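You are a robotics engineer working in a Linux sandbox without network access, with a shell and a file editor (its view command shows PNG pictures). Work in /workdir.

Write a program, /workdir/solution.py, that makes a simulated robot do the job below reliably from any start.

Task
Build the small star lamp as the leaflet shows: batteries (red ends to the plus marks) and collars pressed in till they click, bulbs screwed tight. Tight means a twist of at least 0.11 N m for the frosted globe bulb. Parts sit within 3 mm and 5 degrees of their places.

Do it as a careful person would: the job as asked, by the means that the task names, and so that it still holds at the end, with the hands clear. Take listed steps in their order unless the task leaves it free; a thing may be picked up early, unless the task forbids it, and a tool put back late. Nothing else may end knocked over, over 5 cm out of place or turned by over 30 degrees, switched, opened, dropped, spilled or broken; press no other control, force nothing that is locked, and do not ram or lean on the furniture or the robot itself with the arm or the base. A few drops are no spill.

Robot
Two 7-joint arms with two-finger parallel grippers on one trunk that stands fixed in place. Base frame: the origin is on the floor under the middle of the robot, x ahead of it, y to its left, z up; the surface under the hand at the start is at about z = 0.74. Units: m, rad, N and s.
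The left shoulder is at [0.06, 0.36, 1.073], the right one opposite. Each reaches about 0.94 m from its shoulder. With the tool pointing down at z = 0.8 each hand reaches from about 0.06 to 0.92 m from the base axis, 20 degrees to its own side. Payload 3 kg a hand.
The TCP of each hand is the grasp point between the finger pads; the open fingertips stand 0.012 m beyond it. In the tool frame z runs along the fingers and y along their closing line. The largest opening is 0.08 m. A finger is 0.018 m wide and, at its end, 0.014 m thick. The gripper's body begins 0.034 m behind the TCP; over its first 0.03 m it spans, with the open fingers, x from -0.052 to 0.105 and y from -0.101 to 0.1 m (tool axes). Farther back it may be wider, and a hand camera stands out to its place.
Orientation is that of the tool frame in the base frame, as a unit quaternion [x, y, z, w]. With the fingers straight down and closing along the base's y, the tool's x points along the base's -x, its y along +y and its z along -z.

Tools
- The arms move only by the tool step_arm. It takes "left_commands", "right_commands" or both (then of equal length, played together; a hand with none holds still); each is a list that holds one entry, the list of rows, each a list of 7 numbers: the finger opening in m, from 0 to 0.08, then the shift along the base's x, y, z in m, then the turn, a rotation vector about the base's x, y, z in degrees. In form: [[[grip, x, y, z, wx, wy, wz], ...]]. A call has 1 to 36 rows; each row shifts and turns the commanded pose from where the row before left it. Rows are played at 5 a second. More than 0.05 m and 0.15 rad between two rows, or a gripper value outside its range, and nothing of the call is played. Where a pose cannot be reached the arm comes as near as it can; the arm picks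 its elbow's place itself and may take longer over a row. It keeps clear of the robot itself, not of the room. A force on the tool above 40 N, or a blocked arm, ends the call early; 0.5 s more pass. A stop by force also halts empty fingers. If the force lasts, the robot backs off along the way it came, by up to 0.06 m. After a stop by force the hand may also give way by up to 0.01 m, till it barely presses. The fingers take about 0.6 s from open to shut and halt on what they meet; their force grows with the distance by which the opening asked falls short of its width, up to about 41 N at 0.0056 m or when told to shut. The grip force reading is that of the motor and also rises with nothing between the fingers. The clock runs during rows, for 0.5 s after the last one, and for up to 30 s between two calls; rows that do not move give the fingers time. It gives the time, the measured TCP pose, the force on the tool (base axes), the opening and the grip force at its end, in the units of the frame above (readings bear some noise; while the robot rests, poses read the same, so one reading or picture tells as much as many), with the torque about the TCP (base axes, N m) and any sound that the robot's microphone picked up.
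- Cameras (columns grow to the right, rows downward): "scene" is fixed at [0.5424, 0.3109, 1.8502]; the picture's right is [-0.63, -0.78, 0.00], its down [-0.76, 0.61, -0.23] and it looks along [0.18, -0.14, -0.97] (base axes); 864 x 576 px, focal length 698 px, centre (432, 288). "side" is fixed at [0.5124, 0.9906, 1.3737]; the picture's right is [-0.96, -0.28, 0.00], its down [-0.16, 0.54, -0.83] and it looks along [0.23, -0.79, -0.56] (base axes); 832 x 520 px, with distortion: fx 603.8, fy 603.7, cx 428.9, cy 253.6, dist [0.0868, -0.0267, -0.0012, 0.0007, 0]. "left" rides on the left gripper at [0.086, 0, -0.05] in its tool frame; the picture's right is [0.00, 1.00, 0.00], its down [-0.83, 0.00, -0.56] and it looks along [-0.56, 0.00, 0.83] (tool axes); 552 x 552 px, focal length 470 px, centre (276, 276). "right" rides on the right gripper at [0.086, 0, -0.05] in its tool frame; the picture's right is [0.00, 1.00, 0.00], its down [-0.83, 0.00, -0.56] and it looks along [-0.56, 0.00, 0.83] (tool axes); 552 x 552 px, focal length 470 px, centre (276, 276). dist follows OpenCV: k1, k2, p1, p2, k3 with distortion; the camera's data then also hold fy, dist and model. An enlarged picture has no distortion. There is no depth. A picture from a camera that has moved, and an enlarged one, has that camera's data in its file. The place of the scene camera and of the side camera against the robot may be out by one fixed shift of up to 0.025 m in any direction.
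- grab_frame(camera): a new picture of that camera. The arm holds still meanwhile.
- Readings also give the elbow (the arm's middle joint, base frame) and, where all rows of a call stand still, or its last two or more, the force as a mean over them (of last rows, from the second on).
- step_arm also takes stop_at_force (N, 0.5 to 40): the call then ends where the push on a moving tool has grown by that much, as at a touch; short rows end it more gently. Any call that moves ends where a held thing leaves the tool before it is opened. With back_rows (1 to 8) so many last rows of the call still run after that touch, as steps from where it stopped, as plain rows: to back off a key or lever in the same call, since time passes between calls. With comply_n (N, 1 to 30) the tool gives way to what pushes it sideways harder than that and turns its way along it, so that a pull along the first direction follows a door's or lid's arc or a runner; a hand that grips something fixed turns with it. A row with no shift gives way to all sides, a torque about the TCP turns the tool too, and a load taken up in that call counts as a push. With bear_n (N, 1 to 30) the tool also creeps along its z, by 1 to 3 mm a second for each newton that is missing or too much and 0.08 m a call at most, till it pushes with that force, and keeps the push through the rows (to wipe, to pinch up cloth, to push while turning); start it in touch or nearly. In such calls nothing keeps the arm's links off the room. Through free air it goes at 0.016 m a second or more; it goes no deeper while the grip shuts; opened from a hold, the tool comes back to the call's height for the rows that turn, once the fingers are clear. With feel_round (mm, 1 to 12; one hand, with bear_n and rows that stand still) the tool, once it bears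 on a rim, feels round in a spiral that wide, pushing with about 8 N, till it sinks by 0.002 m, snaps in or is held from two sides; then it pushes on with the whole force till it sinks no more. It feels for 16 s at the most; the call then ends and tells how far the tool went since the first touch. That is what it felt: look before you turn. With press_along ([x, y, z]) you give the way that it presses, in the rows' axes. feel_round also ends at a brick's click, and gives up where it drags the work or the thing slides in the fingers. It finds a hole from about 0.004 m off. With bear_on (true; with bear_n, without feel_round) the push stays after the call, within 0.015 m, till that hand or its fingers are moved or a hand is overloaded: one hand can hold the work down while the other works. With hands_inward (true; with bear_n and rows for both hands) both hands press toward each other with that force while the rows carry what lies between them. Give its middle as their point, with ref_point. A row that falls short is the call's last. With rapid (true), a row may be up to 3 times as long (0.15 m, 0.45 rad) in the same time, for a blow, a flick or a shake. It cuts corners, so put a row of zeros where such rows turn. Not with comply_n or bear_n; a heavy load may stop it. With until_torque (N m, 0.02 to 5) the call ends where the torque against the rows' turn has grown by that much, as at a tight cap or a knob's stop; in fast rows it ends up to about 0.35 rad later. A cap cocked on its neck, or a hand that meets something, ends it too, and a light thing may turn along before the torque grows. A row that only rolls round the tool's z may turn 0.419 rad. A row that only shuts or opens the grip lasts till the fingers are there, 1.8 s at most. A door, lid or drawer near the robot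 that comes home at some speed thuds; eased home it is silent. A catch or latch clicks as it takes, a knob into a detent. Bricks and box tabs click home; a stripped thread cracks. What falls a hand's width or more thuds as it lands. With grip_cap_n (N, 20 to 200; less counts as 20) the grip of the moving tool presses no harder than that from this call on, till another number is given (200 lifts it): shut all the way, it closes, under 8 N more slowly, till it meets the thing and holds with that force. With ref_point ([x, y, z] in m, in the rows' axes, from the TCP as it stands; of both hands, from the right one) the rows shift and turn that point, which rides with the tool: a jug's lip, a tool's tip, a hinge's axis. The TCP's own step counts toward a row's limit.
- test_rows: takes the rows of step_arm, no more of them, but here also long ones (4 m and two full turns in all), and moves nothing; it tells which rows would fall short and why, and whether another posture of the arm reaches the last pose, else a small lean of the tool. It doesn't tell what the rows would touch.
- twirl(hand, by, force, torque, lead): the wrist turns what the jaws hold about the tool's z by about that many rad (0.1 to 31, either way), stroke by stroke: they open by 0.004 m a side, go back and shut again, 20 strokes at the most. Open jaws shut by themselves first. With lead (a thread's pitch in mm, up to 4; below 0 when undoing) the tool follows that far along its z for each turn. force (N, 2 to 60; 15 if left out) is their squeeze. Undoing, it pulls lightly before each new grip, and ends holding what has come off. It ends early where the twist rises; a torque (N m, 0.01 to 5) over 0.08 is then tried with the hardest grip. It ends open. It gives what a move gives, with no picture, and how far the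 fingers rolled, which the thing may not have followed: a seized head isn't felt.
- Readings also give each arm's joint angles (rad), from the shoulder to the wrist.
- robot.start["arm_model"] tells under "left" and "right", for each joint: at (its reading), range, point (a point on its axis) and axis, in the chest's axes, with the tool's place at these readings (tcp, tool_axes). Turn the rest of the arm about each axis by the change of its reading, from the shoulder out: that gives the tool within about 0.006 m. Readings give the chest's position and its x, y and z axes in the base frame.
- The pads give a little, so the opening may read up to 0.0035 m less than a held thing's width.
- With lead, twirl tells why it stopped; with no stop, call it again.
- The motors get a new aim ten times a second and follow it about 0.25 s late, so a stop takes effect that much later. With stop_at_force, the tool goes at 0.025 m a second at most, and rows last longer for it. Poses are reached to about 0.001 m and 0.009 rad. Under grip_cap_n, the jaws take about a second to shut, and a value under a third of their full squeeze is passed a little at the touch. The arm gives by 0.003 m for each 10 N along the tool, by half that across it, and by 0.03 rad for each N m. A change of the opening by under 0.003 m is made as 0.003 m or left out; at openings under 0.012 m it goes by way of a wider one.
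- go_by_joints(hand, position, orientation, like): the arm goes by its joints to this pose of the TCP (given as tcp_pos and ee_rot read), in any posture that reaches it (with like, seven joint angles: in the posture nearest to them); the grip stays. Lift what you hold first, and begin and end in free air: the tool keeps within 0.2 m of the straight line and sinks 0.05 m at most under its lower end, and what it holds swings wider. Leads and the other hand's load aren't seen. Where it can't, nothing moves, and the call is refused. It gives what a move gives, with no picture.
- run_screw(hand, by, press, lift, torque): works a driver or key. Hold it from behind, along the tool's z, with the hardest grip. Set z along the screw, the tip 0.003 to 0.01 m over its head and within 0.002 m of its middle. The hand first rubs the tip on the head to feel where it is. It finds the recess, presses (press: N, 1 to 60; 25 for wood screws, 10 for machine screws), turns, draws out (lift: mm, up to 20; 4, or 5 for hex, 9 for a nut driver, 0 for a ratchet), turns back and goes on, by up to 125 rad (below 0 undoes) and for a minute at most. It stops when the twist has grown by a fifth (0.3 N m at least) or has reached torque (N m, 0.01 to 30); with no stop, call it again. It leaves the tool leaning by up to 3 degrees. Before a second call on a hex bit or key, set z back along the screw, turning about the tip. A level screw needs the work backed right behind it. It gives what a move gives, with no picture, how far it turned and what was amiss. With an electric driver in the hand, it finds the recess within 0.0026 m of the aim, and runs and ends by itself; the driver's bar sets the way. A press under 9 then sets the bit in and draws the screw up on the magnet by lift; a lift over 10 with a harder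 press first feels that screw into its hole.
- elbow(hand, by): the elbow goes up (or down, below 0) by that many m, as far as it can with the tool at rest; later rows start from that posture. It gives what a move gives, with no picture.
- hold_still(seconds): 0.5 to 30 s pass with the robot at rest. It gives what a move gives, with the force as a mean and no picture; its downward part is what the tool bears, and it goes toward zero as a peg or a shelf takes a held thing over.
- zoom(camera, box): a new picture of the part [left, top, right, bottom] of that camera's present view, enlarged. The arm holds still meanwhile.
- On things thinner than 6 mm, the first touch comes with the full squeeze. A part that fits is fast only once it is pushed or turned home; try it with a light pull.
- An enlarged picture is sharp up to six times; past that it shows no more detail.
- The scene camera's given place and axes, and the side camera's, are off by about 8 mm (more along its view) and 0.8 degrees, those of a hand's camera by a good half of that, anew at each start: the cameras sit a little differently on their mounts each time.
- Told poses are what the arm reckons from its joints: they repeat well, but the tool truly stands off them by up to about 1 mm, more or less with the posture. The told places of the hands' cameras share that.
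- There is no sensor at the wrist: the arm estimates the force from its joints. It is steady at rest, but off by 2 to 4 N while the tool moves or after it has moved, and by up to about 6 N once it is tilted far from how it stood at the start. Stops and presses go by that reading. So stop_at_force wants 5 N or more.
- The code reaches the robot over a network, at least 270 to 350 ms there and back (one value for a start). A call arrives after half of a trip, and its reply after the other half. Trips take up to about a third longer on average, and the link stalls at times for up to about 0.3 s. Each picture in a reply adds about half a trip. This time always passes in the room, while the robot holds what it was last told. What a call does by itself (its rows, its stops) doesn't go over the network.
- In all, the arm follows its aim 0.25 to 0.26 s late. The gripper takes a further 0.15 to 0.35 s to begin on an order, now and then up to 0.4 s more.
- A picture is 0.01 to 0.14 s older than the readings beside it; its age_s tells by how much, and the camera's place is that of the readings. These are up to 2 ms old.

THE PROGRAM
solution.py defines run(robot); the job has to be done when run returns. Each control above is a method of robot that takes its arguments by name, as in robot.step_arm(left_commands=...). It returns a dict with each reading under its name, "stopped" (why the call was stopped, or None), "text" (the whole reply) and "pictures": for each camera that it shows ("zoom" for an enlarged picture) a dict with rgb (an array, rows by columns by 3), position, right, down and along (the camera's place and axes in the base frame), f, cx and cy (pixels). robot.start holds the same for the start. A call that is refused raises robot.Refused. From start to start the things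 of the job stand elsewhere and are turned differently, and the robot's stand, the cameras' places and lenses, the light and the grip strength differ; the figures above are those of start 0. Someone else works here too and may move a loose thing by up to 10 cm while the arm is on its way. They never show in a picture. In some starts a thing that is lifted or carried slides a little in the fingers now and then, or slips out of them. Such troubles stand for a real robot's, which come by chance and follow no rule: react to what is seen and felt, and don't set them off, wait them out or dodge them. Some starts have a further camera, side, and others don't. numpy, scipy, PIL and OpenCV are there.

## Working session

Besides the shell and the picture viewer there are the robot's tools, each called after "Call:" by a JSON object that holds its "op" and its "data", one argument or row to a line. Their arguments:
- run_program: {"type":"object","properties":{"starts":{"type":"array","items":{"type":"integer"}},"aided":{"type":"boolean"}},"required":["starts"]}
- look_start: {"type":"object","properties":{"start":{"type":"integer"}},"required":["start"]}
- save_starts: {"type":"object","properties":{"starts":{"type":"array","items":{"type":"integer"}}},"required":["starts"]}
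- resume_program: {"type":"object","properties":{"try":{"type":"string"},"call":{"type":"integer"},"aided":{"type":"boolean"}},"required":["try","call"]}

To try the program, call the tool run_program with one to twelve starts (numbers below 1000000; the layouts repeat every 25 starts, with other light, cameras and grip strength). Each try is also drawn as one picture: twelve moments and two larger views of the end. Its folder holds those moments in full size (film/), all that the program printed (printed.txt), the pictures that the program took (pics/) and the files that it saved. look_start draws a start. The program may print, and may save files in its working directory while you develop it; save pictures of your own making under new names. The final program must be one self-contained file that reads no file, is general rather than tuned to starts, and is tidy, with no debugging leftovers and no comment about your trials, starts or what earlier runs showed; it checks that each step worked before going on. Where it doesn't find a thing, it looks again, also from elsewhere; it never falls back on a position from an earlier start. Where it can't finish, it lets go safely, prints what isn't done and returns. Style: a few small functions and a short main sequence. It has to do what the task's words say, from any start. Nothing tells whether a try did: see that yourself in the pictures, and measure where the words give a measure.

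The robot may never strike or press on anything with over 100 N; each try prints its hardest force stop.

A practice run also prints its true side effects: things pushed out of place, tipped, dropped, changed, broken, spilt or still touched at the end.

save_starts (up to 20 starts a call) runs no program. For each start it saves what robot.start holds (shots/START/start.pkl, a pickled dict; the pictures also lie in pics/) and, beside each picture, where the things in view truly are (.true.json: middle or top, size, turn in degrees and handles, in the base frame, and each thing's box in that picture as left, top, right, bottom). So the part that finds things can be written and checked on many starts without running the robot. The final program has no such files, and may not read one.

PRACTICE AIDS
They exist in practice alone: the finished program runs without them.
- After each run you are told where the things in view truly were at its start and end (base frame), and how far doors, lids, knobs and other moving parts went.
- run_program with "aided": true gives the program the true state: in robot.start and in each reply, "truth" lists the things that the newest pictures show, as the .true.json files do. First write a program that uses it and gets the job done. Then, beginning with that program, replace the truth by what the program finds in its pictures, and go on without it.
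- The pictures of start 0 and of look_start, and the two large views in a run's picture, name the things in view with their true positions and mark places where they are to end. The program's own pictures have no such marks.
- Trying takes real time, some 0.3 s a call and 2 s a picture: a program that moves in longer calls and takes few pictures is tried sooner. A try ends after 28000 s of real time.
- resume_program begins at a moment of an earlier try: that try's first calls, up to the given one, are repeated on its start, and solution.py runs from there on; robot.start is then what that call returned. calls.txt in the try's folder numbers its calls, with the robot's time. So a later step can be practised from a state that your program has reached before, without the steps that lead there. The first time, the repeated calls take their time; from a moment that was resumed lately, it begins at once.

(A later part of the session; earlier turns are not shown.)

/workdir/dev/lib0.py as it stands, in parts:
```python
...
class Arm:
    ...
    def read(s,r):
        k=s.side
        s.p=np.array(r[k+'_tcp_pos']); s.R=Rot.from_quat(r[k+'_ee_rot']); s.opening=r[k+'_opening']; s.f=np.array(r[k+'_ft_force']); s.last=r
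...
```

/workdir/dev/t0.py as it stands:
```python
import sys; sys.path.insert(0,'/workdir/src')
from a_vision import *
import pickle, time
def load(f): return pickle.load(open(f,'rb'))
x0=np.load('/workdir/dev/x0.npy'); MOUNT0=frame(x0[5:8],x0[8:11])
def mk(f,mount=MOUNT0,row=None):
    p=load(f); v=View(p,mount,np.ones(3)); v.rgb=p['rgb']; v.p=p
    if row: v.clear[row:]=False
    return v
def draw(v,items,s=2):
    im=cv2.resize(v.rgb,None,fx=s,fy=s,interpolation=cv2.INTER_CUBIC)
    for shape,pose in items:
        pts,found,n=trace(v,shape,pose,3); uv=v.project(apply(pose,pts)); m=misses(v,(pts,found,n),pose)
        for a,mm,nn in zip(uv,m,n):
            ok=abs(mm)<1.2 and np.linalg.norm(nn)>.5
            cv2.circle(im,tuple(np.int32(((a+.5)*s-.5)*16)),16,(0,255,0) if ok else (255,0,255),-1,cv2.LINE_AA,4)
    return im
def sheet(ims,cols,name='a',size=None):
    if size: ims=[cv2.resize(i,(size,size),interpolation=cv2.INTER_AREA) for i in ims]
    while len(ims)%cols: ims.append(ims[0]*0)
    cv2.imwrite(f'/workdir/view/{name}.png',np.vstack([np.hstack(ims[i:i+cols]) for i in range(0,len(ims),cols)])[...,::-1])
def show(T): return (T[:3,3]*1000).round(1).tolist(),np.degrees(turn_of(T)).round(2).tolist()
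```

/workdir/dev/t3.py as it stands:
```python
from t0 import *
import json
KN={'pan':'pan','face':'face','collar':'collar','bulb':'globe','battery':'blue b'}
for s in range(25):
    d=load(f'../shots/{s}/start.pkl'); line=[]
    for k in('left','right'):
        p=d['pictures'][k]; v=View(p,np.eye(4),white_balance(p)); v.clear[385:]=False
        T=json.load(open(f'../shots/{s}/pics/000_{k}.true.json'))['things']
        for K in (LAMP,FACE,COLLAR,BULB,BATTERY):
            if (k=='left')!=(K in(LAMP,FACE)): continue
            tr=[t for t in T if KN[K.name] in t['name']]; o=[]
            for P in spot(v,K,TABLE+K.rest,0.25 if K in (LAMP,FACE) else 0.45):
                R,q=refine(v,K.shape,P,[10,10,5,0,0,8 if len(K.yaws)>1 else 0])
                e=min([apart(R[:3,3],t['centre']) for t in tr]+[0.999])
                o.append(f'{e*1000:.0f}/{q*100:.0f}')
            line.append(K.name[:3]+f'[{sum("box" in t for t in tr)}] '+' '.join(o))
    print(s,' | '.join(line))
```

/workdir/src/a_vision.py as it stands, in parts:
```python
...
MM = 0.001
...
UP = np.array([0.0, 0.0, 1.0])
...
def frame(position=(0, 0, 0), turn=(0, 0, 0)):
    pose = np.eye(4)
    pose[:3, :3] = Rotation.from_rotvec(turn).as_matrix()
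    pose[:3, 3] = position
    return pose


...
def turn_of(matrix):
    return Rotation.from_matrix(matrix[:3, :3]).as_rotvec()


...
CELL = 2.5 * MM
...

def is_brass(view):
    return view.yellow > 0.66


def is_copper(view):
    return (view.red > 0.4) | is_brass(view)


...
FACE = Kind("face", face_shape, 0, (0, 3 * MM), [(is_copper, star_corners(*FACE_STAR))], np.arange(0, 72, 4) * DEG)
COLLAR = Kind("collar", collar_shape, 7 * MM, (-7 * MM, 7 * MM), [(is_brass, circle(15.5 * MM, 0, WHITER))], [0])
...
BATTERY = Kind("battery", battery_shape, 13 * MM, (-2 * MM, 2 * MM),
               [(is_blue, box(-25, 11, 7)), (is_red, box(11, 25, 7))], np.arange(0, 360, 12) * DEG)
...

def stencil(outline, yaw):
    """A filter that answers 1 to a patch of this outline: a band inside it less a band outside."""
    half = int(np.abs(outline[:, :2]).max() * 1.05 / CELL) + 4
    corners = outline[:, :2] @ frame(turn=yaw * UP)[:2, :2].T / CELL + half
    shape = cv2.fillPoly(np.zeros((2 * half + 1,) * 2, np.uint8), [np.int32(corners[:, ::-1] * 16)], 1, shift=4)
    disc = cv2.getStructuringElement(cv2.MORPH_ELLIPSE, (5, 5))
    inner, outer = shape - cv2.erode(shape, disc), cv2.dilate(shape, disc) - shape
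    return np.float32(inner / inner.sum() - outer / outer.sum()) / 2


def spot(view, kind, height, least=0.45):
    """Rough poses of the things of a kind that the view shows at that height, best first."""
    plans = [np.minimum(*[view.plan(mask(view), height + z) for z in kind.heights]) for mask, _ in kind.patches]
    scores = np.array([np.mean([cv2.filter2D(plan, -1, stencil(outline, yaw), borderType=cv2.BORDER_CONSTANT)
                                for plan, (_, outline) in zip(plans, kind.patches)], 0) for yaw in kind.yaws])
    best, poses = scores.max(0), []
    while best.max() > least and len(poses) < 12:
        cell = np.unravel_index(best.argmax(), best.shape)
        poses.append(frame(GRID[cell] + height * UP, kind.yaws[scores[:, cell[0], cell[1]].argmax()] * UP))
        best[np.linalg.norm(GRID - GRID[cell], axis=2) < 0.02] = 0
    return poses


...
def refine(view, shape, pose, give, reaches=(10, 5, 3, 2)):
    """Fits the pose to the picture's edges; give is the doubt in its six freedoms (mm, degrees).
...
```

View /workdir/view/a.png

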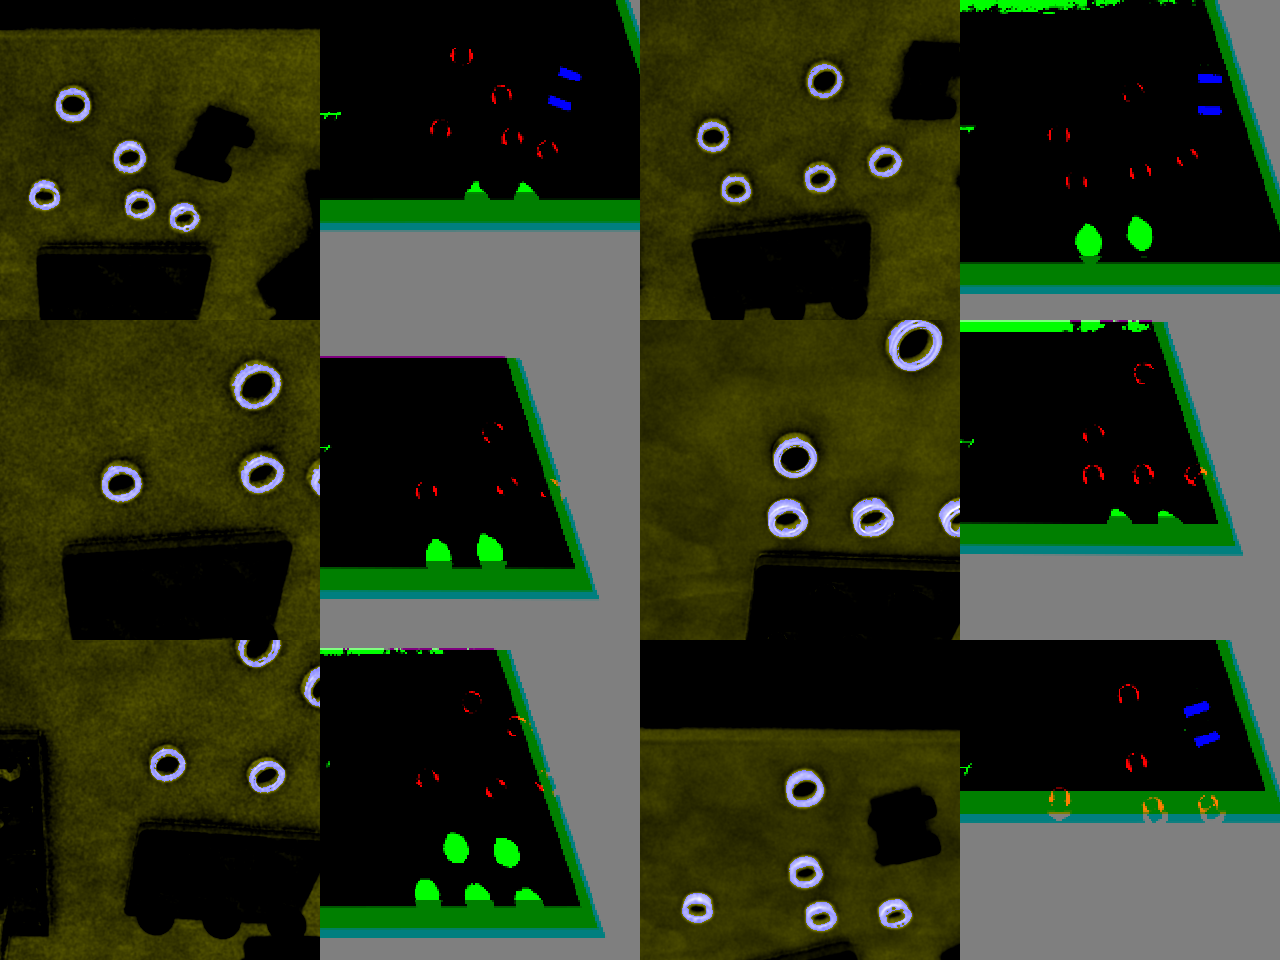

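```bash
cd /workdir/dev; python3 - <<'E'
s=open('../src/a_vision.py').read()
a=s.index('def stencil'); b=s.index('def spot')
s=s[:a]+'''def stencil(outline, yaw):
    """A filter that answers 1 to a patch of this outline: a band inside it less a band outside."""
    size = 2 * int(np.linalg.norm(outline[:, :2], axis=1).max() / CELL) + 13
    corners = outline[:, :2] @ frame(turn=yaw * UP)[:2, :2].T / CELL + size / 2
    fine = cv2.fillPoly(np.zeros((4 * size,) * 2, np.float32), [np.int32(4 * corners[:, ::-1])], 1)
    patch = cv2.resize(fine, (size, size), interpolation=cv2.INTER_AREA)
    bands = cv2.GaussianBlur(patch, (0, 0), 1.2) - cv2.GaussianBlur(patch, (0, 0), 2.5)
    return bands / (bands * (2 * patch - 1)).sum()


'''+s[b:]
s=s.replace('''def is_brass(view):
    return view.yellow > 0.66
''','''def is_brass(view):
    rims = cv2.morphologyEx(np.uint8(view.yellow > 0.64), cv2.MORPH_OPEN, np.ones((2, 2)))
    outlines = cv2.findContours(rims, cv2.RETR_EXTERNAL, cv2.CHAIN_APPROX_SIMPLE)[0]
    return cv2.drawContours(rims, [cv2.convexHull(outline) for outline in outlines], -1, 1, -1) > 0
''').replace("return (view.red > 0.4) | is_brass(view)","return view.red > 0.4")
open('../src/a_vision.py','w').write(s)
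E
python3 t3.py
```

```text
0 pan[1] 14/98 14/91 351/7 | fac[1] 10/100 | col[5] 2/93 3/85 3/93 5/93 8/91 | bul[5] 3/90 2/89 | bat[2] 5/100 2/100 38/19 63/37 17/29 35/18
1 pan[1] 10/100 38/18 31/24 10/21 | fac[1] 9/100 9/100 | col[5] 5/87 7/89 5/90 8/87 8/74 | bul[5] 344/10 342/8 | bat[2] 8/100 7/100 54/45
2 pan[1] 9/100 28/19 | fac[1] 7/100 | col[5] 13/63 9/88 12/89 12/90 13/90 | bul[5]  | bat[2] 8/100 7/100 37/18 25/26 24/26 36/21
3 pan[1] 14/99 | fac[1] 14/100 | col[3] 4/88 5/93 4/93 | bul[4] 7/79 | bat[0] 
4 pan[1] 12/95 | fac[1] 8/100 | col[5] 5/94 2/99 5/94 3/94 8/94 | bul[5] 367/10 404/10 | bat[2] 3/99 3/100 39/23 57/49
5 pan[1] 12/99 321/5 | fac[1] 9/100 | col[4] 7/99 9/94 11/97 10/89 | bul[5]  | bat[0] 
6 pan[1] 15/95 | fac[1] 14/100 | col[5] 10/90 14/89 12/85 11/84 9/91 | bul[4] 365/14 355/22 369/7 | bat[2] 7/100 7/99 50/49 43/29
7 pan[1] 14/97 27/28 | fac[1]  | col[5] 8/90 9/85 12/90 9/84 14/88 | bul[5] 7/88 5/88 297/18 349/16 | bat[2] 7/100 6/100 38/41 33/32 51/29 23/44
8 pan[1] 9/99 13/16 | fac[1] 6/100 | col[5] 16/66 14/74 10/76 13/83 11/83 | bul[5] 2/92 1/91 308/5 312/14 368/15 | bat[2] 6/99 4/99 33/26 32/40
9 pan[1] 22/100 329/4 | fac[1] 20/99 | col[5] 8/94 10/94 12/97 13/92 11/99 | bul[5] 360/17 364/9 | bat[2] 9/99 9/98 32/29 60/49 19/32 35/21 45/36
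10 pan[1] 14/99 | fac[1] 15/100 | col[4] 9/94 6/99 | bul[4]  | bat[0] 
11 pan[1] 7/96 | fac[1] 7/100 | col[4] 4/84 5/80 7/76 8/87 | bul[5] 2/90 3/85 | bat[1] 
12 pan[1] 15/98 | fac[1] 15/99 | col[5] 11/89 7/89 4/90 5/89 10/84 | bul[5] 351/14 401/4 | bat[2] 3/98 3/96 36/24 5/37 15/36 26/37
13 pan[1] 17/99 348/5 31/15 | fac[1] 16/100 | col[5] 8/76 10/82 11/92 8/85 12/87 | bul[5] 5/90 5/89 309/32 379/18 | bat[2] 6/100 6/100 47/40 41/31 41/28 25/36
14 pan[1] 16/99 321/7 | fac[1] 15/100 | col[5] 7/97 5/85 10/94 10/93 4/88 | bul[5]  | bat[2] 
15 pan[1] 16/98 | fac[1] 27/81 | col[5] 4/90 11/93 10/92 2/81 10/96 | bul[5] 340/23 352/12 | bat[2] 2/100 3/100 41/42 36/28 32/31 34/19
16 pan[1] 1/99 19/12 | fac[1]  | col[5] 3/78 3/91 2/92 4/83 5/90 | bul[5] 8/92 8/92 | bat[2] 6/100 6/100 35/27 33/27 43/32 51/47 34/31
17 pan[1] 16/98 34/19 | fac[1]  | col[5] 13/88 8/84 11/89 7/89 | bul[4] 2/84 3/88 311/11 | bat[0] 
18 pan[1] 18/96 | fac[1]  | col[5] 10/94 9/98 8/99 38/58 | bul[5]  | bat[1] 
19 pan[1] 10/99 6/15 | fac[1] 9/100 | col[5] 24/81 18/73 26/80 23/76 28/78 | bul[4] 343/3 353/0 | bat[2] 28/95 47/21 55/33
20 pan[1] 9/98 18/19 | fac[1] 10/96 | col[5] 8/92 9/94 14/82 14/86 8/85 | bul[5] 333/29 | bat[2] 5/99 7/97 30/22 32/31 71/53 36/21 8/36
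21 pan[1] 11/99 315/5 15/28 | fac[1] 11/100 | col[5] 3/86 3/79 5/91 3/88 8/92 | bul[5] 3/92 2/89 4/83 2/79 5/78 | bat[0] 
22 pan[1] 13/97 | fac[1]  | col[5] 12/88 20/79 25/81 27/70 25/72 | bul[5] 337/28 | bat[2] 8/100 8/96 40/31 46/40
23 pan[1] 11/98 44/20 24/17 | fac[1] 9/99 9/99 | col[5] 2/83 3/84 8/84 5/90 5/94 | bul[5]  | bat[2] 2/100 2/100 39/29 36/21 50/36 33/23 45/23
24 pan[1] 5/99 4/16 | fac[1] 6/100 | col[5] 8/88 7/90 12/88 12/81 13/83 | bul[5] 277/33 | bat[2] 2/100 2/97 51/45 37/31 31/26
```

```bash
cd /workdir/dev; cat > t4.py <<'E'
from t0 import *
import a_vision as A
def tool(v): return frame(v.p['tcp'],Rotation.from_quat(v.p['quat']).as_rotvec())
def upright(T,z): 
    x=-T[:3,0]; return frame(T[:3,3]+z*UP,np.arctan2(x[1],x[0])*UP)
ims=[]
for f,K,dz in(('006_start0/b0held',BATTERY,-7.5),('006_start0/b0over',BATTERY,-7.5),('006_start0/b1over',BATTERY,-7.5),('006_start0/fheld',FACE,-19),('006_start0/fover',FACE,-19),('007_start0/c0held',COLLAR,-10),('007_start0/c0over',COLLAR,-10),('007_start0/c0in',COLLAR,-10)):
    v=mk(f'../runs/{f}.pkl'); T=tool(v); P=upright(T,dz*MM)
    for off in((0,0,0),(3,0,-3),(-3,0,3),(0,0,-6)):
        R,q=refine(v,K.shape,P@frame(np.array(off)*MM),[5,1,5,1,8,3 if K is not COLLAR else 0],(24,12,6,3,2))
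        print(f,off,show(np.linalg.inv(P)@R),round(q,2))
        if off==(0,0,0): ims.append(draw(v,[(K.shape,R)])[-560:,270:830] if K is not FACE else draw(v,[(K.shape,R)]))
sheet(ims,4,size=450)
E
python3 t4.py
```

```text
006_start0/b0held (0, 0, 0) ([-2.1, -0.7, 2.6], [0.0, 0.39, 0.0]) 0.67
006_start0/b0held (3, 0, -3) ([-2.1, -0.7, 2.6], [0.0, 0.37, 0.03]) 0.67
006_start0/b0held (-3, 0, 3) ([-2.1, -0.7, 2.6], [0.0, 0.4, 0.01]) 0.67
006_start0/b0held (0, 0, -6) ([-2.1, -0.7, 2.6], [0.0, 0.38, 0.04]) 0.67
006_start0/b0over (0, 0, 0) ([-1.9, -0.0, 1.8], [-0.0, -0.37, 0.03]) 0.58
006_start0/b0over (3, 0, -3) ([-1.9, -0.0, 1.9], [-0.0, -0.36, 0.03]) 0.58
006_start0/b0over (-3, 0, 3) ([-1.9, -0.0, 1.9], [-0.0, -0.32, 0.02]) 0.58
006_start0/b0over (0, 0, -6) ([-5.9, -0.0, 2.8], [0.0, -4.86, -0.21]) 0.45
006_start0/b1over (0, 0, 0) ([-0.5, -0.3, 2.5], [0.0, 0.31, 0.33]) 0.63
006_start0/b1over (3, 0, -3) ([-0.5, -0.4, 2.6], [-0.0, 0.18, 0.3]) 0.62
006_start0/b1over (-3, 0, 3) ([-0.6, -0.4, 2.6], [-0.0, 0.24, 0.27]) 0.65
006_start0/b1over (0, 0, -6) ([-8.3, -0.0, 0.3], [0.01, 10.48, 1.42]) 0.41
006_start0/fheld (0, 0, 0) ([-0.4, -0.5, 1.3], [0.01, 0.07, 0.14]) 0.63
006_start0/fheld (3, 0, -3) ([-0.4, -0.4, 1.3], [-0.01, 0.01, 0.17]) 0.65
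006_start0/fheld (-3, 0, 3) ([-0.4, -0.5, 1.3], [0.01, 0.07, 0.14]) 0.63
006_start0/fheld (0, 0, -6) ([-0.8, -0.3, -2.9], [-0.12, 3.97, 0.24]) 0.37
006_start0/fover (0, 0, 0) ([-0.9, -0.2, 1.6], [0.04, 0.02, 0.17]) 0.68
006_start0/fover (3, 0, -3) ([-0.9, -0.2, 1.6], [0.08, 0.0, 0.18]) 0.72
006_start0/fover (-3, 0, 3) ([-0.9, -0.2, 1.6], [0.08, 0.0, 0.17]) 0.71
006_start0/fover (0, 0, -6) ([-1.3, -0.2, -2.4], [0.5, 3.75, 0.22]) 0.35
007_start0/c0held (0, 0, 0) ([3.2, -0.8, 1.2], [0.31, -1.89, -0.0]) 0.75
007_start0/c0held (3, 0, -3) ([3.3, -0.8, 1.2], [0.31, -1.9, -0.0]) 0.75
007_start0/c0held (-3, 0, 3) ([3.2, -0.8, 1.2], [0.31, -1.89, -0.0]) 0.75
007_start0/c0held (0, 0, -6) ([1.7, -0.7, -9.9], [0.48, -12.18, -0.0]) 0.19
007_start0/c0over (0, 0, 0) ([3.9, -0.3, 0.6], [-0.0, -2.54, 0.0]) 0.67
007_start0/c0over (3, 0, -3) ([3.8, -0.3, 0.6], [0.03, -2.54, 0.0]) 0.68
007_start0/c0over (-3, 0, 3) ([3.8, -0.3, 0.6], [0.03, -2.53, 0.0]) 0.68
007_start0/c0over (0, 0, -6) ([1.5, -0.7, -8.2], [-0.09, -13.68, 0.0]) 0.14
007_start0/c0in (0, 0, 0) ([2.9, -0.3, 1.3], [0.13, -3.43, -0.0]) 0.63
007_start0/c0in (3, 0, -3) ([2.2, -0.3, 1.6], [0.16, -2.93, 0.0]) 0.61
007_start0/c0in (-3, 0, 3) ([2.1, -0.3, 1.6], [0.21, -2.89, -0.0]) 0.63
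007_start0/c0in (0, 0, -6) ([-5.3, 1.6, -7.2], [4.18, 5.37, 0.0]) 0.16
```

View /workdir/view/a.png

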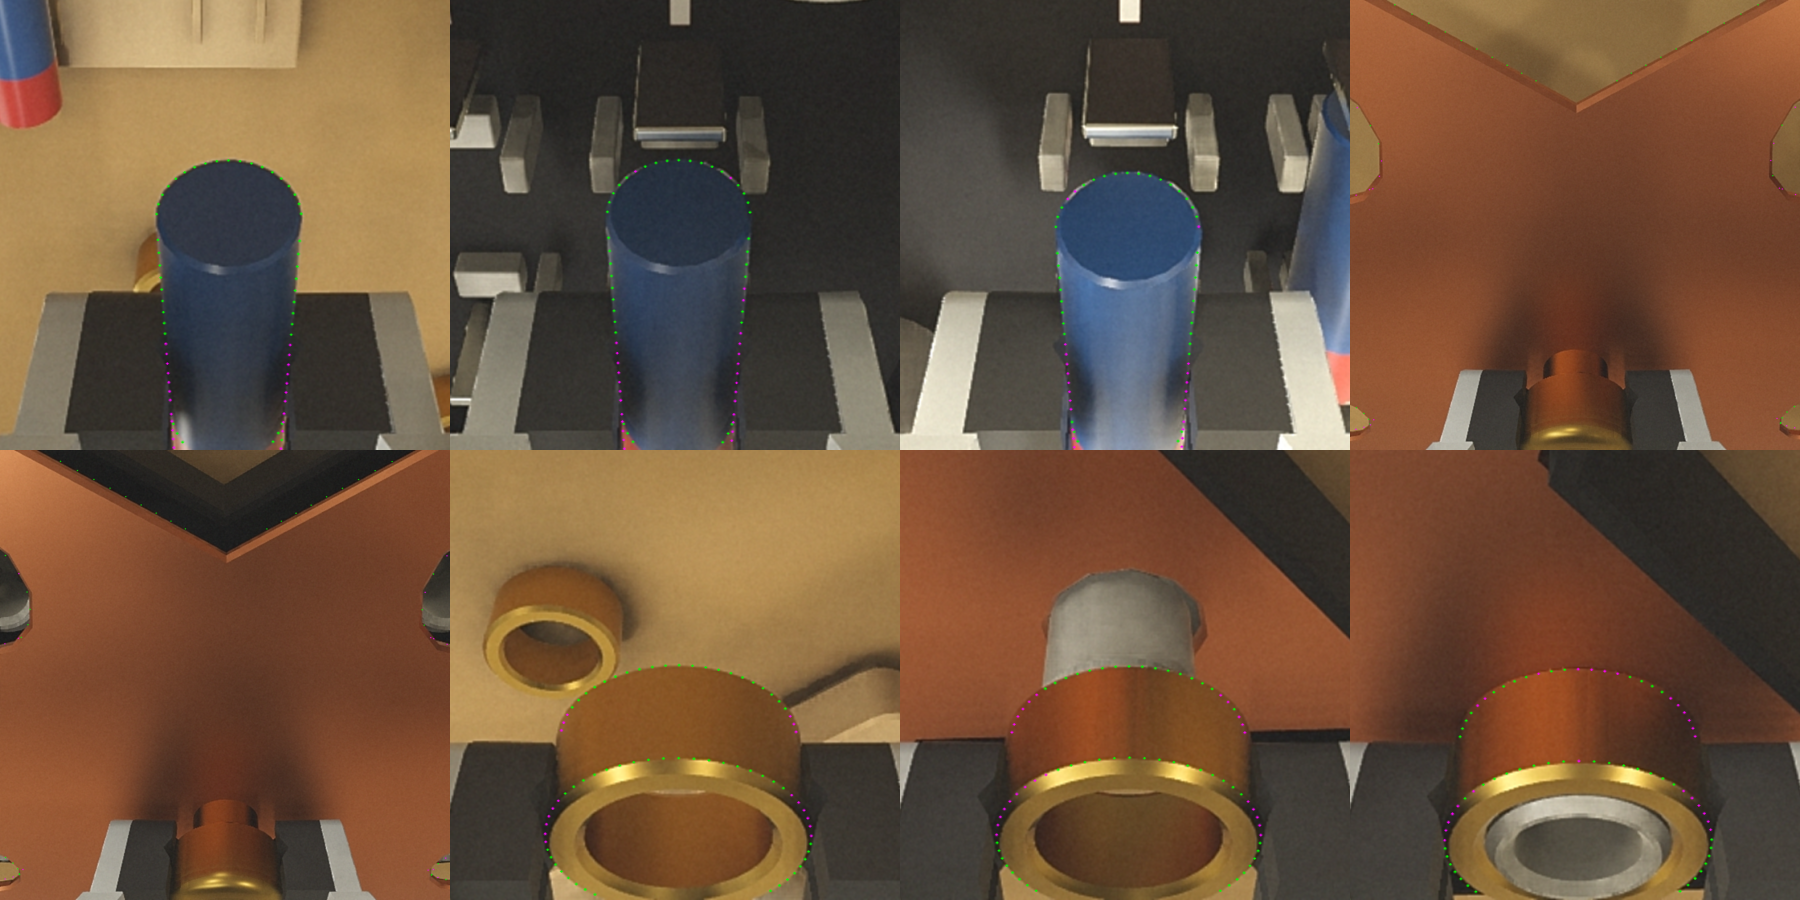

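```bash
cd /workdir/dev; cat > t5.py <<'E'
from t0 import *
import glob
def tool(v): return frame(v.p['tcp'],Rotation.from_quat(v.p['quat']).as_rotvec())
ref=None
for f in sorted(glob.glob('../runs/00[4678]*/*.pkl')):
    if f.endswith('z.pkl') or 'side' in f: continue
    v=mk(f); M=np.linalg.inv(tool(v))@v.told
    if ref is None: ref=M
    print(f[8:-4].ljust(22),(M[:3,3]*1000).round(1),np.degrees(turn_of(np.linalg.inv(ref)@M)).round(2),v.p['tcp'],v.p['age_s'])
E
python3 t5.py; cat ../runs/007_start0/pics/164_left.json
```

```text
004_start0/bat0        [ 85.9   1.4 -50. ] [0. 0. 0.] [ 0.5996 -0.0698  0.8598] 0.08
004_start0/bat1        [ 85.9   1.3 -49.7] [ 0.    0.02 -0.01] [ 0.5799 -0.0406  0.8201] 0.097
004_start0/bulb0       [ 85.7   1.  -50.5] [-0.11 -0.07 -0.05] [ 0.7603 -0.1369  0.869 ] 0.072
004_start0/col0        [ 85.6   1.  -49.5] [ 0.16 -0.09 -0.06] [ 0.6595 -0.2055  0.801 ] 0.098
004_start0/face0       [ 86.1  -0.3 -51.2] [-0.04  0.01 -0.06] [0.7009 0.4806 0.9293] 0.079
004_start0/face1       [ 86.    0.5 -50.8] [ 0.01 -0.02  0.  ] [0.6996 0.4792 0.8004] 0.079
004_start0/fing0       [ 85.8   0.4 -51.1] [ 0.04 -0.03  0.  ] [0.6995 0.4794 0.8002] 0.093
004_start0/fing20      [ 85.8   0.4 -51.1] [ 0.04 -0.03  0.  ] [0.6995 0.4794 0.8002] 0.081
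004_start0/fing40      [ 85.7   0.4 -51.1] [ 0.04 -0.03  0.  ] [0.6994 0.4794 0.8002] 0.068
004_start0/fing80      [ 85.8   0.4 -51.1] [ 0.04 -0.03  0.  ] [0.6995 0.4794 0.8002] 0.088
004_start0/pan0        [ 86.1  -0.2 -50.8] [ 0.   -0.06 -0.03] [0.6919 0.1472 0.9591] 0.069
004_start0/pan1        [ 86.    0.3 -51. ] [-0.01 -0.07 -0.04] [0.7483 0.1469 0.8758] 0.095
004_start0/pan2        [ 86.3   0.2 -50.9] [-0.05 -0.04 -0.02] [0.7754 0.1467 0.9276] 0.077
004_start0/pan3        [ 86.3   0.1 -50.9] [0.06 0.01 0.01] [0.775  0.1478 0.9256] 0.08
004_start0/pan4        [ 86.6  -0.  -50.5] [-0.15 -0.02  0.05] [0.7467 0.1937 0.9177] 0.072
004_start0/pan5        [ 86.2   0.1 -50.7] [-0.06  0.04  0.05] [0.7743 0.1581 0.9265] 0.077
004_start0/pan6        [ 86.    0.  -51.2] [ 0.14  0.02 -0.04] [0.7477 0.1007 0.9172] 0.072
004_start0/pan7        [ 85.8   0.2 -51. ] [-0.   -0.05  0.02] [0.6808 0.1463 0.8984] 0.084
006_start0/b0after     [ 86.6   0.2 -51.2] [-0.01  0.05  0.14] [0.7752 0.1467 0.8114] 0.082
006_start0/b0held      [ 86.2  -0.3 -51. ] [-0.13  0.09  0.09] [ 0.6387 -0.0406  0.8304] 0.083
006_start0/b0in        [ 86.2  -0.  -51. ] [0.03 0.1  0.06] [0.7761 0.147  0.7634] 0.1
006_start0/b0over      [ 86.5   0.5 -50.8] [ 0.02 -0.01  0.07] [0.7755 0.1471 0.7774] 0.09
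006_start0/b0pre       [ 86.4   0.3 -50.8] [-0.05  0.03  0.04] [ 0.6387 -0.0407  0.7609] 0.083
006_start0/b1after     [ 86.1   0.6 -51.5] [-0.    0.12  0.1 ] [0.7466 0.1501 0.8106] 0.092
006_start0/b1held      [ 86.    0.2 -51. ] [-0.16  0.05  0.14] [ 0.5979 -0.0387  0.8297] 0.086
006_start0/b1in        [ 86.3  -0.  -50.8] [0.04 0.07 0.01] [0.7474 0.1497 0.7617] 0.076
006_start0/b1over      [ 86.3   0.1 -50.9] [0.   0.1  0.07] [0.7469 0.1497 0.7773] 0.097
006_start0/b1pre       [ 86.8   0.3 -50.7] [-0.02  0.01 -0.09] [ 0.5979 -0.0391  0.7603] 0.073
006_start0/fafter      [ 86.    0.  -51.4] [ 0.02 -0.06 -0.09] [0.7617 0.1484 0.8407] 0.091
006_start0/fafter2     [ 85.5  -0.3 -51.7] [ 0.13 -0.12 -0.  ] [0.6491 0.1504 0.96  ] 0.084
006_start0/fheld       [ 86.    0.  -50.9] [-0.02 -0.11 -0.05] [0.7524 0.4801 0.8286] 0.077
006_start0/fin         [ 85.8   0.1 -50.9] [ 0.05 -0.08 -0.1 ] [0.7617 0.1484 0.7857] 0.086
006_start0/fover       [ 86.2   0.3 -50.7] [-0.05 -0.01 -0.03] [0.7614 0.1478 0.8094] 0.088
007_start0/c0after     [ 85.8  -0.1 -51. ] [ 0.08 -0.05 -0.05] [0.7908 0.2168 0.8492] 0.089
007_start0/c0held      [ 85.7  -0.2 -51.3] [-0.11 -0.07 -0.01] [ 0.7073 -0.044   0.8262] 0.09
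007_start0/c0in        [ 86.2   0.2 -51. ] [ 0.08 -0.06 -0.06] [0.7915 0.2155 0.7865] 0.071
007_start0/c0look      [ 86.3   0.1 -50.5] [-0.11  0.08 -0.19] [ 0.7076 -0.0448  0.8379] 0.097
007_start0/c0over      [ 85.7   0.1 -51.1] [ 0.01  0.   -0.06] [0.7909 0.2166 0.8049] 0.071
007_start0/c1after     [ 85.2   0.8 -49.2] [ 0.09  0.01 -0.07] [0.7771 0.0757 0.8446] 0.091
007_start0/c1held      [ 85.7   1.1 -49.4] [ 0.04 -0.   -0.07] [ 0.7112 -0.2061  0.8277] 0.086
007_start0/c1in        [ 85.6   1.1 -49.5] [ 0.02 -0.12 -0.  ] [0.7787 0.0763 0.7854] 0.079
007_start0/c1look      [ 85.9   0.6 -49.2] [-0.08 -0.05 -0.04] [ 0.7106 -0.2049  0.8384] 0.069
007_start0/c1over      [ 85.5   1.1 -49.6] [ 0.11  0.01 -0.01] [0.7769 0.0759 0.8065] 0.077
007_start0/c1pre       [ 85.5   1.5 -49.2] [-0.01 -0.11 -0.05] [ 0.711  -0.206   0.7583] 0.098
007_start0/u0after     [ 85.    0.7 -50. ] [ 0.03 -0.04 -0.11] [0.7565 0.0658 0.8667] 0.082
007_start0/u0held      [ 85.5   1.  -50.2] [-0.11 -0.04 -0.04] [ 0.8124 -0.1039  0.8517] 0.097
007_start0/u0in        [ 85.5   0.4 -49.2] [ 0.09 -0.04 -0.1 ] [0.7775 0.0754 0.8149] 0.067
007_start0/u0look      [ 85.8   1.4 -49.3] [ 0.17  0.03 -0.09] [ 0.7725 -0.1035  0.8734] 0.084
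007_start0/u0over      [ 85.7   1.4 -49.1] [ 0.02 -0.1  -0.05] [0.7774 0.0755 0.8262] 0.081
007_start0/u0pre       [ 85.6   1.2 -49.2] [ 0.05 -0.11 -0.  ] [ 0.8127 -0.1044  0.7823] 0.071
007_start0/u0rel       [ 85.2   0.7 -49.5] [ 0.09 -0.08 -0.09] [0.7774 0.0753 0.8148] 0.083
008_start0/t0          [ 86.2  -0.  -50.9] [-0.04 -0.08  0.02] [0.7771 0.0755 0.8153] 0.076
008_start0/t1          [ 86.3   0.3 -50.7] [0.02 0.11 0.09] [0.7757 0.0742 0.8132] 0.071
008_start0/t2          [ 86.5  -0.5 -50.9] [0.14 0.03 0.01] [0.7754 0.0749 0.8109] 0.095
008_start0/t3          [ 86.5  -0.2 -50.7] [0.01 0.07 0.07] [0.7759 0.0754 0.8091] 0.09
008_start0/t4          [ 86.4   0.2 -51.2] [-0.01 -0.    0.05] [0.7749 0.0755 0.8077] 0.085
008_start0/t5          [ 86.5  -0.1 -51. ] [0.04 0.12 0.1 ] [0.7749 0.0755 0.8076] 0.071
008_start0/tend        [ 85.8   0.6 -51.4] [ 0.03 -0.09  0.12] [0.6793 0.0805 0.8796] 0.079
{"position": [0.6416, 0.0107, 0.8778], "right": [0.6414, 0.7673, -0.0027], "down": [0.6359, -0.5295, 0.5616], "along": [0.4293, -0.3619, -0.8275], "f": 470.1, "cx": 276.0, "cy": 276.0, "age_s": 0.09}
```

```bash
cd /workdir; grep -E "tq|yaw|frosted" runs/010_start0/printed.txt | paste - - - 2>/dev/null | head -0; python3 - <<'E'
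import re
t=open('/workdir/runs/010_start0/printed.txt').read().split('\n')
for l in t:
    m=re.search(r't ([\d.]+) p \[(.*?)\] f \[(.*?)\] tq \[(.*?)\]',l)
    if m: print(m.group(1),m.group(2),'f',m.group(3),'tq',m.group(4),end=' ')
    m=re.findall(r"\('(\w+)[^']*', (-?[\d.]+)",l)
    if m: print(m)
import pickle; d=pickle.load(open('/workdir/shots/0/start.pkl','rb')); print([k for k in d]); print(d['arm_model']['right']['joints'][6] if 'joints' in d['arm_model']['right'] else d['arm_model']['right'])
E
grep -h -i -E "heard|snap" runs/007_start0/printed.txt | head -3 | cut -c1-300
```

```text
[('black', '-96.0'), ('frosted', '-76.0')]
364.5 0.7782 0.0753 0.8123 f  0.8 -0.2  0.2 tq 0.01, 0.08, 0.17 [('black', '-96.0'), ('frosted', '-16.0')]
372.2 0.7773 0.0746 0.81   f  0.  -0.6  0.5 tq 0.04, -0.23, 0.06 [('black', '-96.0'), ('frosted', '45.0')]
380.1 0.7776 0.0751 0.8077 f -0.3 -0.2 -0.1 tq 0.1, -0.06, 0.27 [('black', '-96.0'), ('frosted', '105.0')]
383.8 0.7775 0.0745 0.8069 f -2.3 -1.7  3.8 tq 0.13, -0.09, 0.17 [('black', '-96.0'), ('frosted', '-35.0')]
386.0 0.7775 0.0745 0.8068 f -2.3 -2.1  4.4 tq 0.06, -0.11, 0.23 [('black', '-96.0'), ('frosted', '-39.0')]
388.1 0.7775 0.0745 0.8068 f -2.2 -1.5  4.2 tq 0.12, 0.02, 0.14 [('black', '-96.0'), ('frosted', '-42.0')]
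390.1 0.7775 0.0745 0.8068 f -2.6 -2.3  4.2 tq 0.18, -0.03, 0.19 [('black', '-96.0'), ('frosted', '-47.0')]
392.4 0.7774 0.0745 0.8067 f -3.  -2.7  4.6 tq 0.22, -0.11, 0.03 [('black', '-96.0'), ('frosted', '-51.0')]
394.5 0.7774 0.0745 0.8067 f -2.4 -2.5  2.  tq 0.05, -0.04, 0.18 [('black', '-96.0'), ('frosted', '-55.0')]
396.7 0.7774 0.0745 0.8067 f -1.9 -2.3  2.2 tq -0.01, -0.02, 0.22 [('black', '-96.0'), ('frosted', '-59.0')]
398.8 0.7774 0.0745 0.8067 f -2.2 -2.   2.7 tq -0.13, 0.05, 0.35 [('black', '-96.0'), ('frosted', '-63.0')]
400.9 0.7774 0.0745 0.8066 f -2.2 -2.2  2.1 tq -0.06, -0.15, 0.28 [('black', '-96.0'), ('frosted', '-66.0')]
403.0 0.7774 0.0745 0.8066 f -2.7 -2.4  1.5 tq 0.09, -0.23, 0.25 [('black', '-96.0'), ('frosted', '-70.0')]
405.2 0.7774 0.0745 0.8066 f -3.2 -3.3  1.9 tq 0.3, -0.11, 0.21 [('black', '-96.0'), ('frosted', '-74.0')]
407.3 0.7774 0.0755 0.8065 f -4.7 -1.6  2.1 tq 0.3, -0.18, 0.8 [('black', '-97.0'), ('frosted', '-77.0')]
409.4 0.7775 0.0759 0.8065 f -2.1  0.   1.1 tq 0.34, -0.1, 0.65 [('black', '-100.0'), ('frosted', '-81.0')]
411.6 0.7777 0.0755 0.8065 f -3.6  0.8  0.8 tq 0.11, -0.17, 0.69 [('black', '-104.0'), ('frosted', '-85.0')]
413.6 0.7778 0.0757 0.8065 f -0.9 -0.6  0.3 tq 0.0, 0.0, 0.7 [('black', '-108.0'), ('frosted', '-88.0')]
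415.7 0.7779 0.0755 0.8065 f -1.7  0.7  0.6 tq 0.16, -0.11, 0.56 [('black', '-112.0'), ('frosted', '-92.0')]
417.8 0.7778 0.0755 0.8065 f -0.2 -0.6  0.3 tq 0.04, -0.26, 0.65 [('black', '-116.0'), ('frosted', '-96.0')]
419.9 0.7776 0.0755 0.8065 f -1.6 -0.2  0.7 tq 0.08, -0.16, 0.59 [('black', '-123.0'), ('frosted', '-104.0')]
422.1 0.7779 0.076  0.8065 f -1.   2.2  0.6 tq 0.16, -0.17, 0.81 [('black', '-131.0'), ('frosted', '-112.0')]
424.2 0.7776 0.0745 0.8064 f -1.1 -0.6  0.8 tq 0.16, -0.16, 0.49 [('black', '-140.0'), ('frosted', '-120.0')]
426.2 0.7774 0.0756 0.8064 f -0.2  1.5  0.2 tq 0.14, 0.03, 0.64 [('black', '-147.0'), ('frosted', '-128.0')]
428.1 0.7774 0.0754 0.8064 f -0.4 -0.2  0.  tq 0.16, -0.07, 0.14 [('black', '-147.0'), ('frosted', '-128.0')]
['stopped', 'text', 'time_s', 'left_tcp_pos', 'left_ee_rot', 'left_ft_force', 'left_torque', 'left_opening', 'left_grip_force', 'left_joint angles', 'left_elbow', 'right_tcp_pos', 'right_ee_rot', 'right_ft_force', 'right_torque', 'right_opening', 'right_grip_force', 'right_joint angles', 'right_elbow', 'chest position', 'chest axes', 'pictures', 'arm_model']
{'at': [0.13142, -0.048, 0.08238, 2.13454, 0.00401, 1.05523, 0.21171], 'range': [[-2.86234, 2.86234], [-1.72788, 1.72788], [-2.86234, 2.86234], [0.10472, 3.03687], [-2.86234, 2.86234], [-0.57596, 3.12414], [-3.64774, 2.07694]], 'point': [[0.06, -0.36, 0.0], [0.06, -0.36, 0.0], [0.045, -0.362, 0.3156], [0.1255, -0.3445, 0.3196], [0.4918, -0.2655, 0.2019], [0.4918, -0.2655, 0.2019], [0.5778, -0.247, 0.0949]], 'axis': [[0.0, 0.0, 1.0], [-0.131, 0.9914, 0.0], [-0.0475, -0.0063, 0.9989], [-0.212, 0.9773, -0.0039], [0.8505, 0.1825, -0.4934], [-0.2101, 0.9777, -0.0004], [-0.0002, -0.0004, -1.0]], 'slides': [False, False, False, False, False, False, False], 'tcp': [0.5778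, -0.2471, -0.0051], 'tool_axes': [[-1.0, 0.0, 0.0002], [0.0, 1.0, -0.0004], [-0.0002, -0.0004, -1.0]]}
    t 225.1 p [0.7912 0.2156 0.787 ] f [-12.    0.5  19.5] tq [0.1, 0.12, 0.19] op 0.0293 gf 40.9  {'heard': 'snap'}
    t 292.4 p [0.7787 0.0763 0.7854] f [-12.5  -8.6  32.3] tq [-0.54, 0.13, 0.11] op 0.0293 gf 41.2  {'heard': 'snap'}
```

```bash
cd /workdir; python3 - <<'E'
import pickle,numpy as np
for s in (0,3,7):
    d=pickle.load(open(f'/workdir/shots/{s}/start.pkl','rb'))
    for k in('left','right'):
        m=d['arm_model'][k]; p=d[k+'_tcp_pos']; az=np.degrees(np.arctan2(p[1]-m['point'][0][1],p[0]-0.06))
        print(k,m['range'][6],m['at'],m['axis'][6],m['point'][0],round(az,1),type(d[k+'_tcp_pos']))
E
sed -n 1,60p dev/e5.py
```

```text
left [-3.64774, 2.07694] [0.12043, -0.11205, 0.111, 2.23821, 0.01466, 1.01439, 0.2227] [-0.0002, 0.0001, 1.0] [0.06, 0.36, 0.0] -13.4 <class 'list'>
right [-3.64774, 2.07694] [0.13142, -0.048, 0.08238, 2.13454, 0.00401, 1.05523, 0.21171] [-0.0002, -0.0004, -1.0] [0.06, -0.36, 0.0] 12.3 <class 'list'>
left [-3.64774, 2.07694] [0.21241, 0.13474, 0.13142, 1.92597, -0.01955, 1.08193, 0.35151] [0.0001, 0.0004, 1.0] [0.06, 0.36, 0.0] -19.4 <class 'list'>
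right [-3.64774, 2.07694] [0.01606, 0.04643, -0.00175, 2.20819, 0.00017, 0.88715, 0.01449] [-0.0002, 0.0001, -1.0] [0.06, -0.36, 0.0] 0.8 <class 'list'>
left [-3.64774, 2.07694] [0.31451, -0.05201, 0.07959, 2.29598, 0.00611, 0.89692, 0.39078] [-0.0002, 0.0007, 1.0] [0.06, 0.36, 0.0] -22.6 <class 'list'>
right [-3.64774, 2.07694] [0.15376, -0.08814, 0.0925, 2.17555, 0.00855, 1.05435, 0.24208] [-0.0004, -0.0009, -1.0] [0.06, -0.36, 0.0] 14.2 <class 'list'>
def run(robot):
    L=Arm(robot,'left'); R=Arm(robot,'right')
    s=sock(4,0.0755)
    L.go(s+[0,0,0.07],tool(0),grip=0.05,quiet=True); exact(L,s,tool(0),step=0.02); L.pic('t0')
    for i in range(5):
        r=robot.twirl(hand='left',by=5,force=15,torque=0.15,lead=2.5); L.read(r); print(r['text'].replace('\n',' | '))
        L.grip=L.opening; L.pic(f't{i+1}')
        print([t for t in truth(robot,'','left') if t['centre'][1]>0 and 'collar' not in t['name']])
    L.by([0,0,0.06]); L.go([0.68,0.08,0.88],tool(0,10)); L.pic('tend')
```

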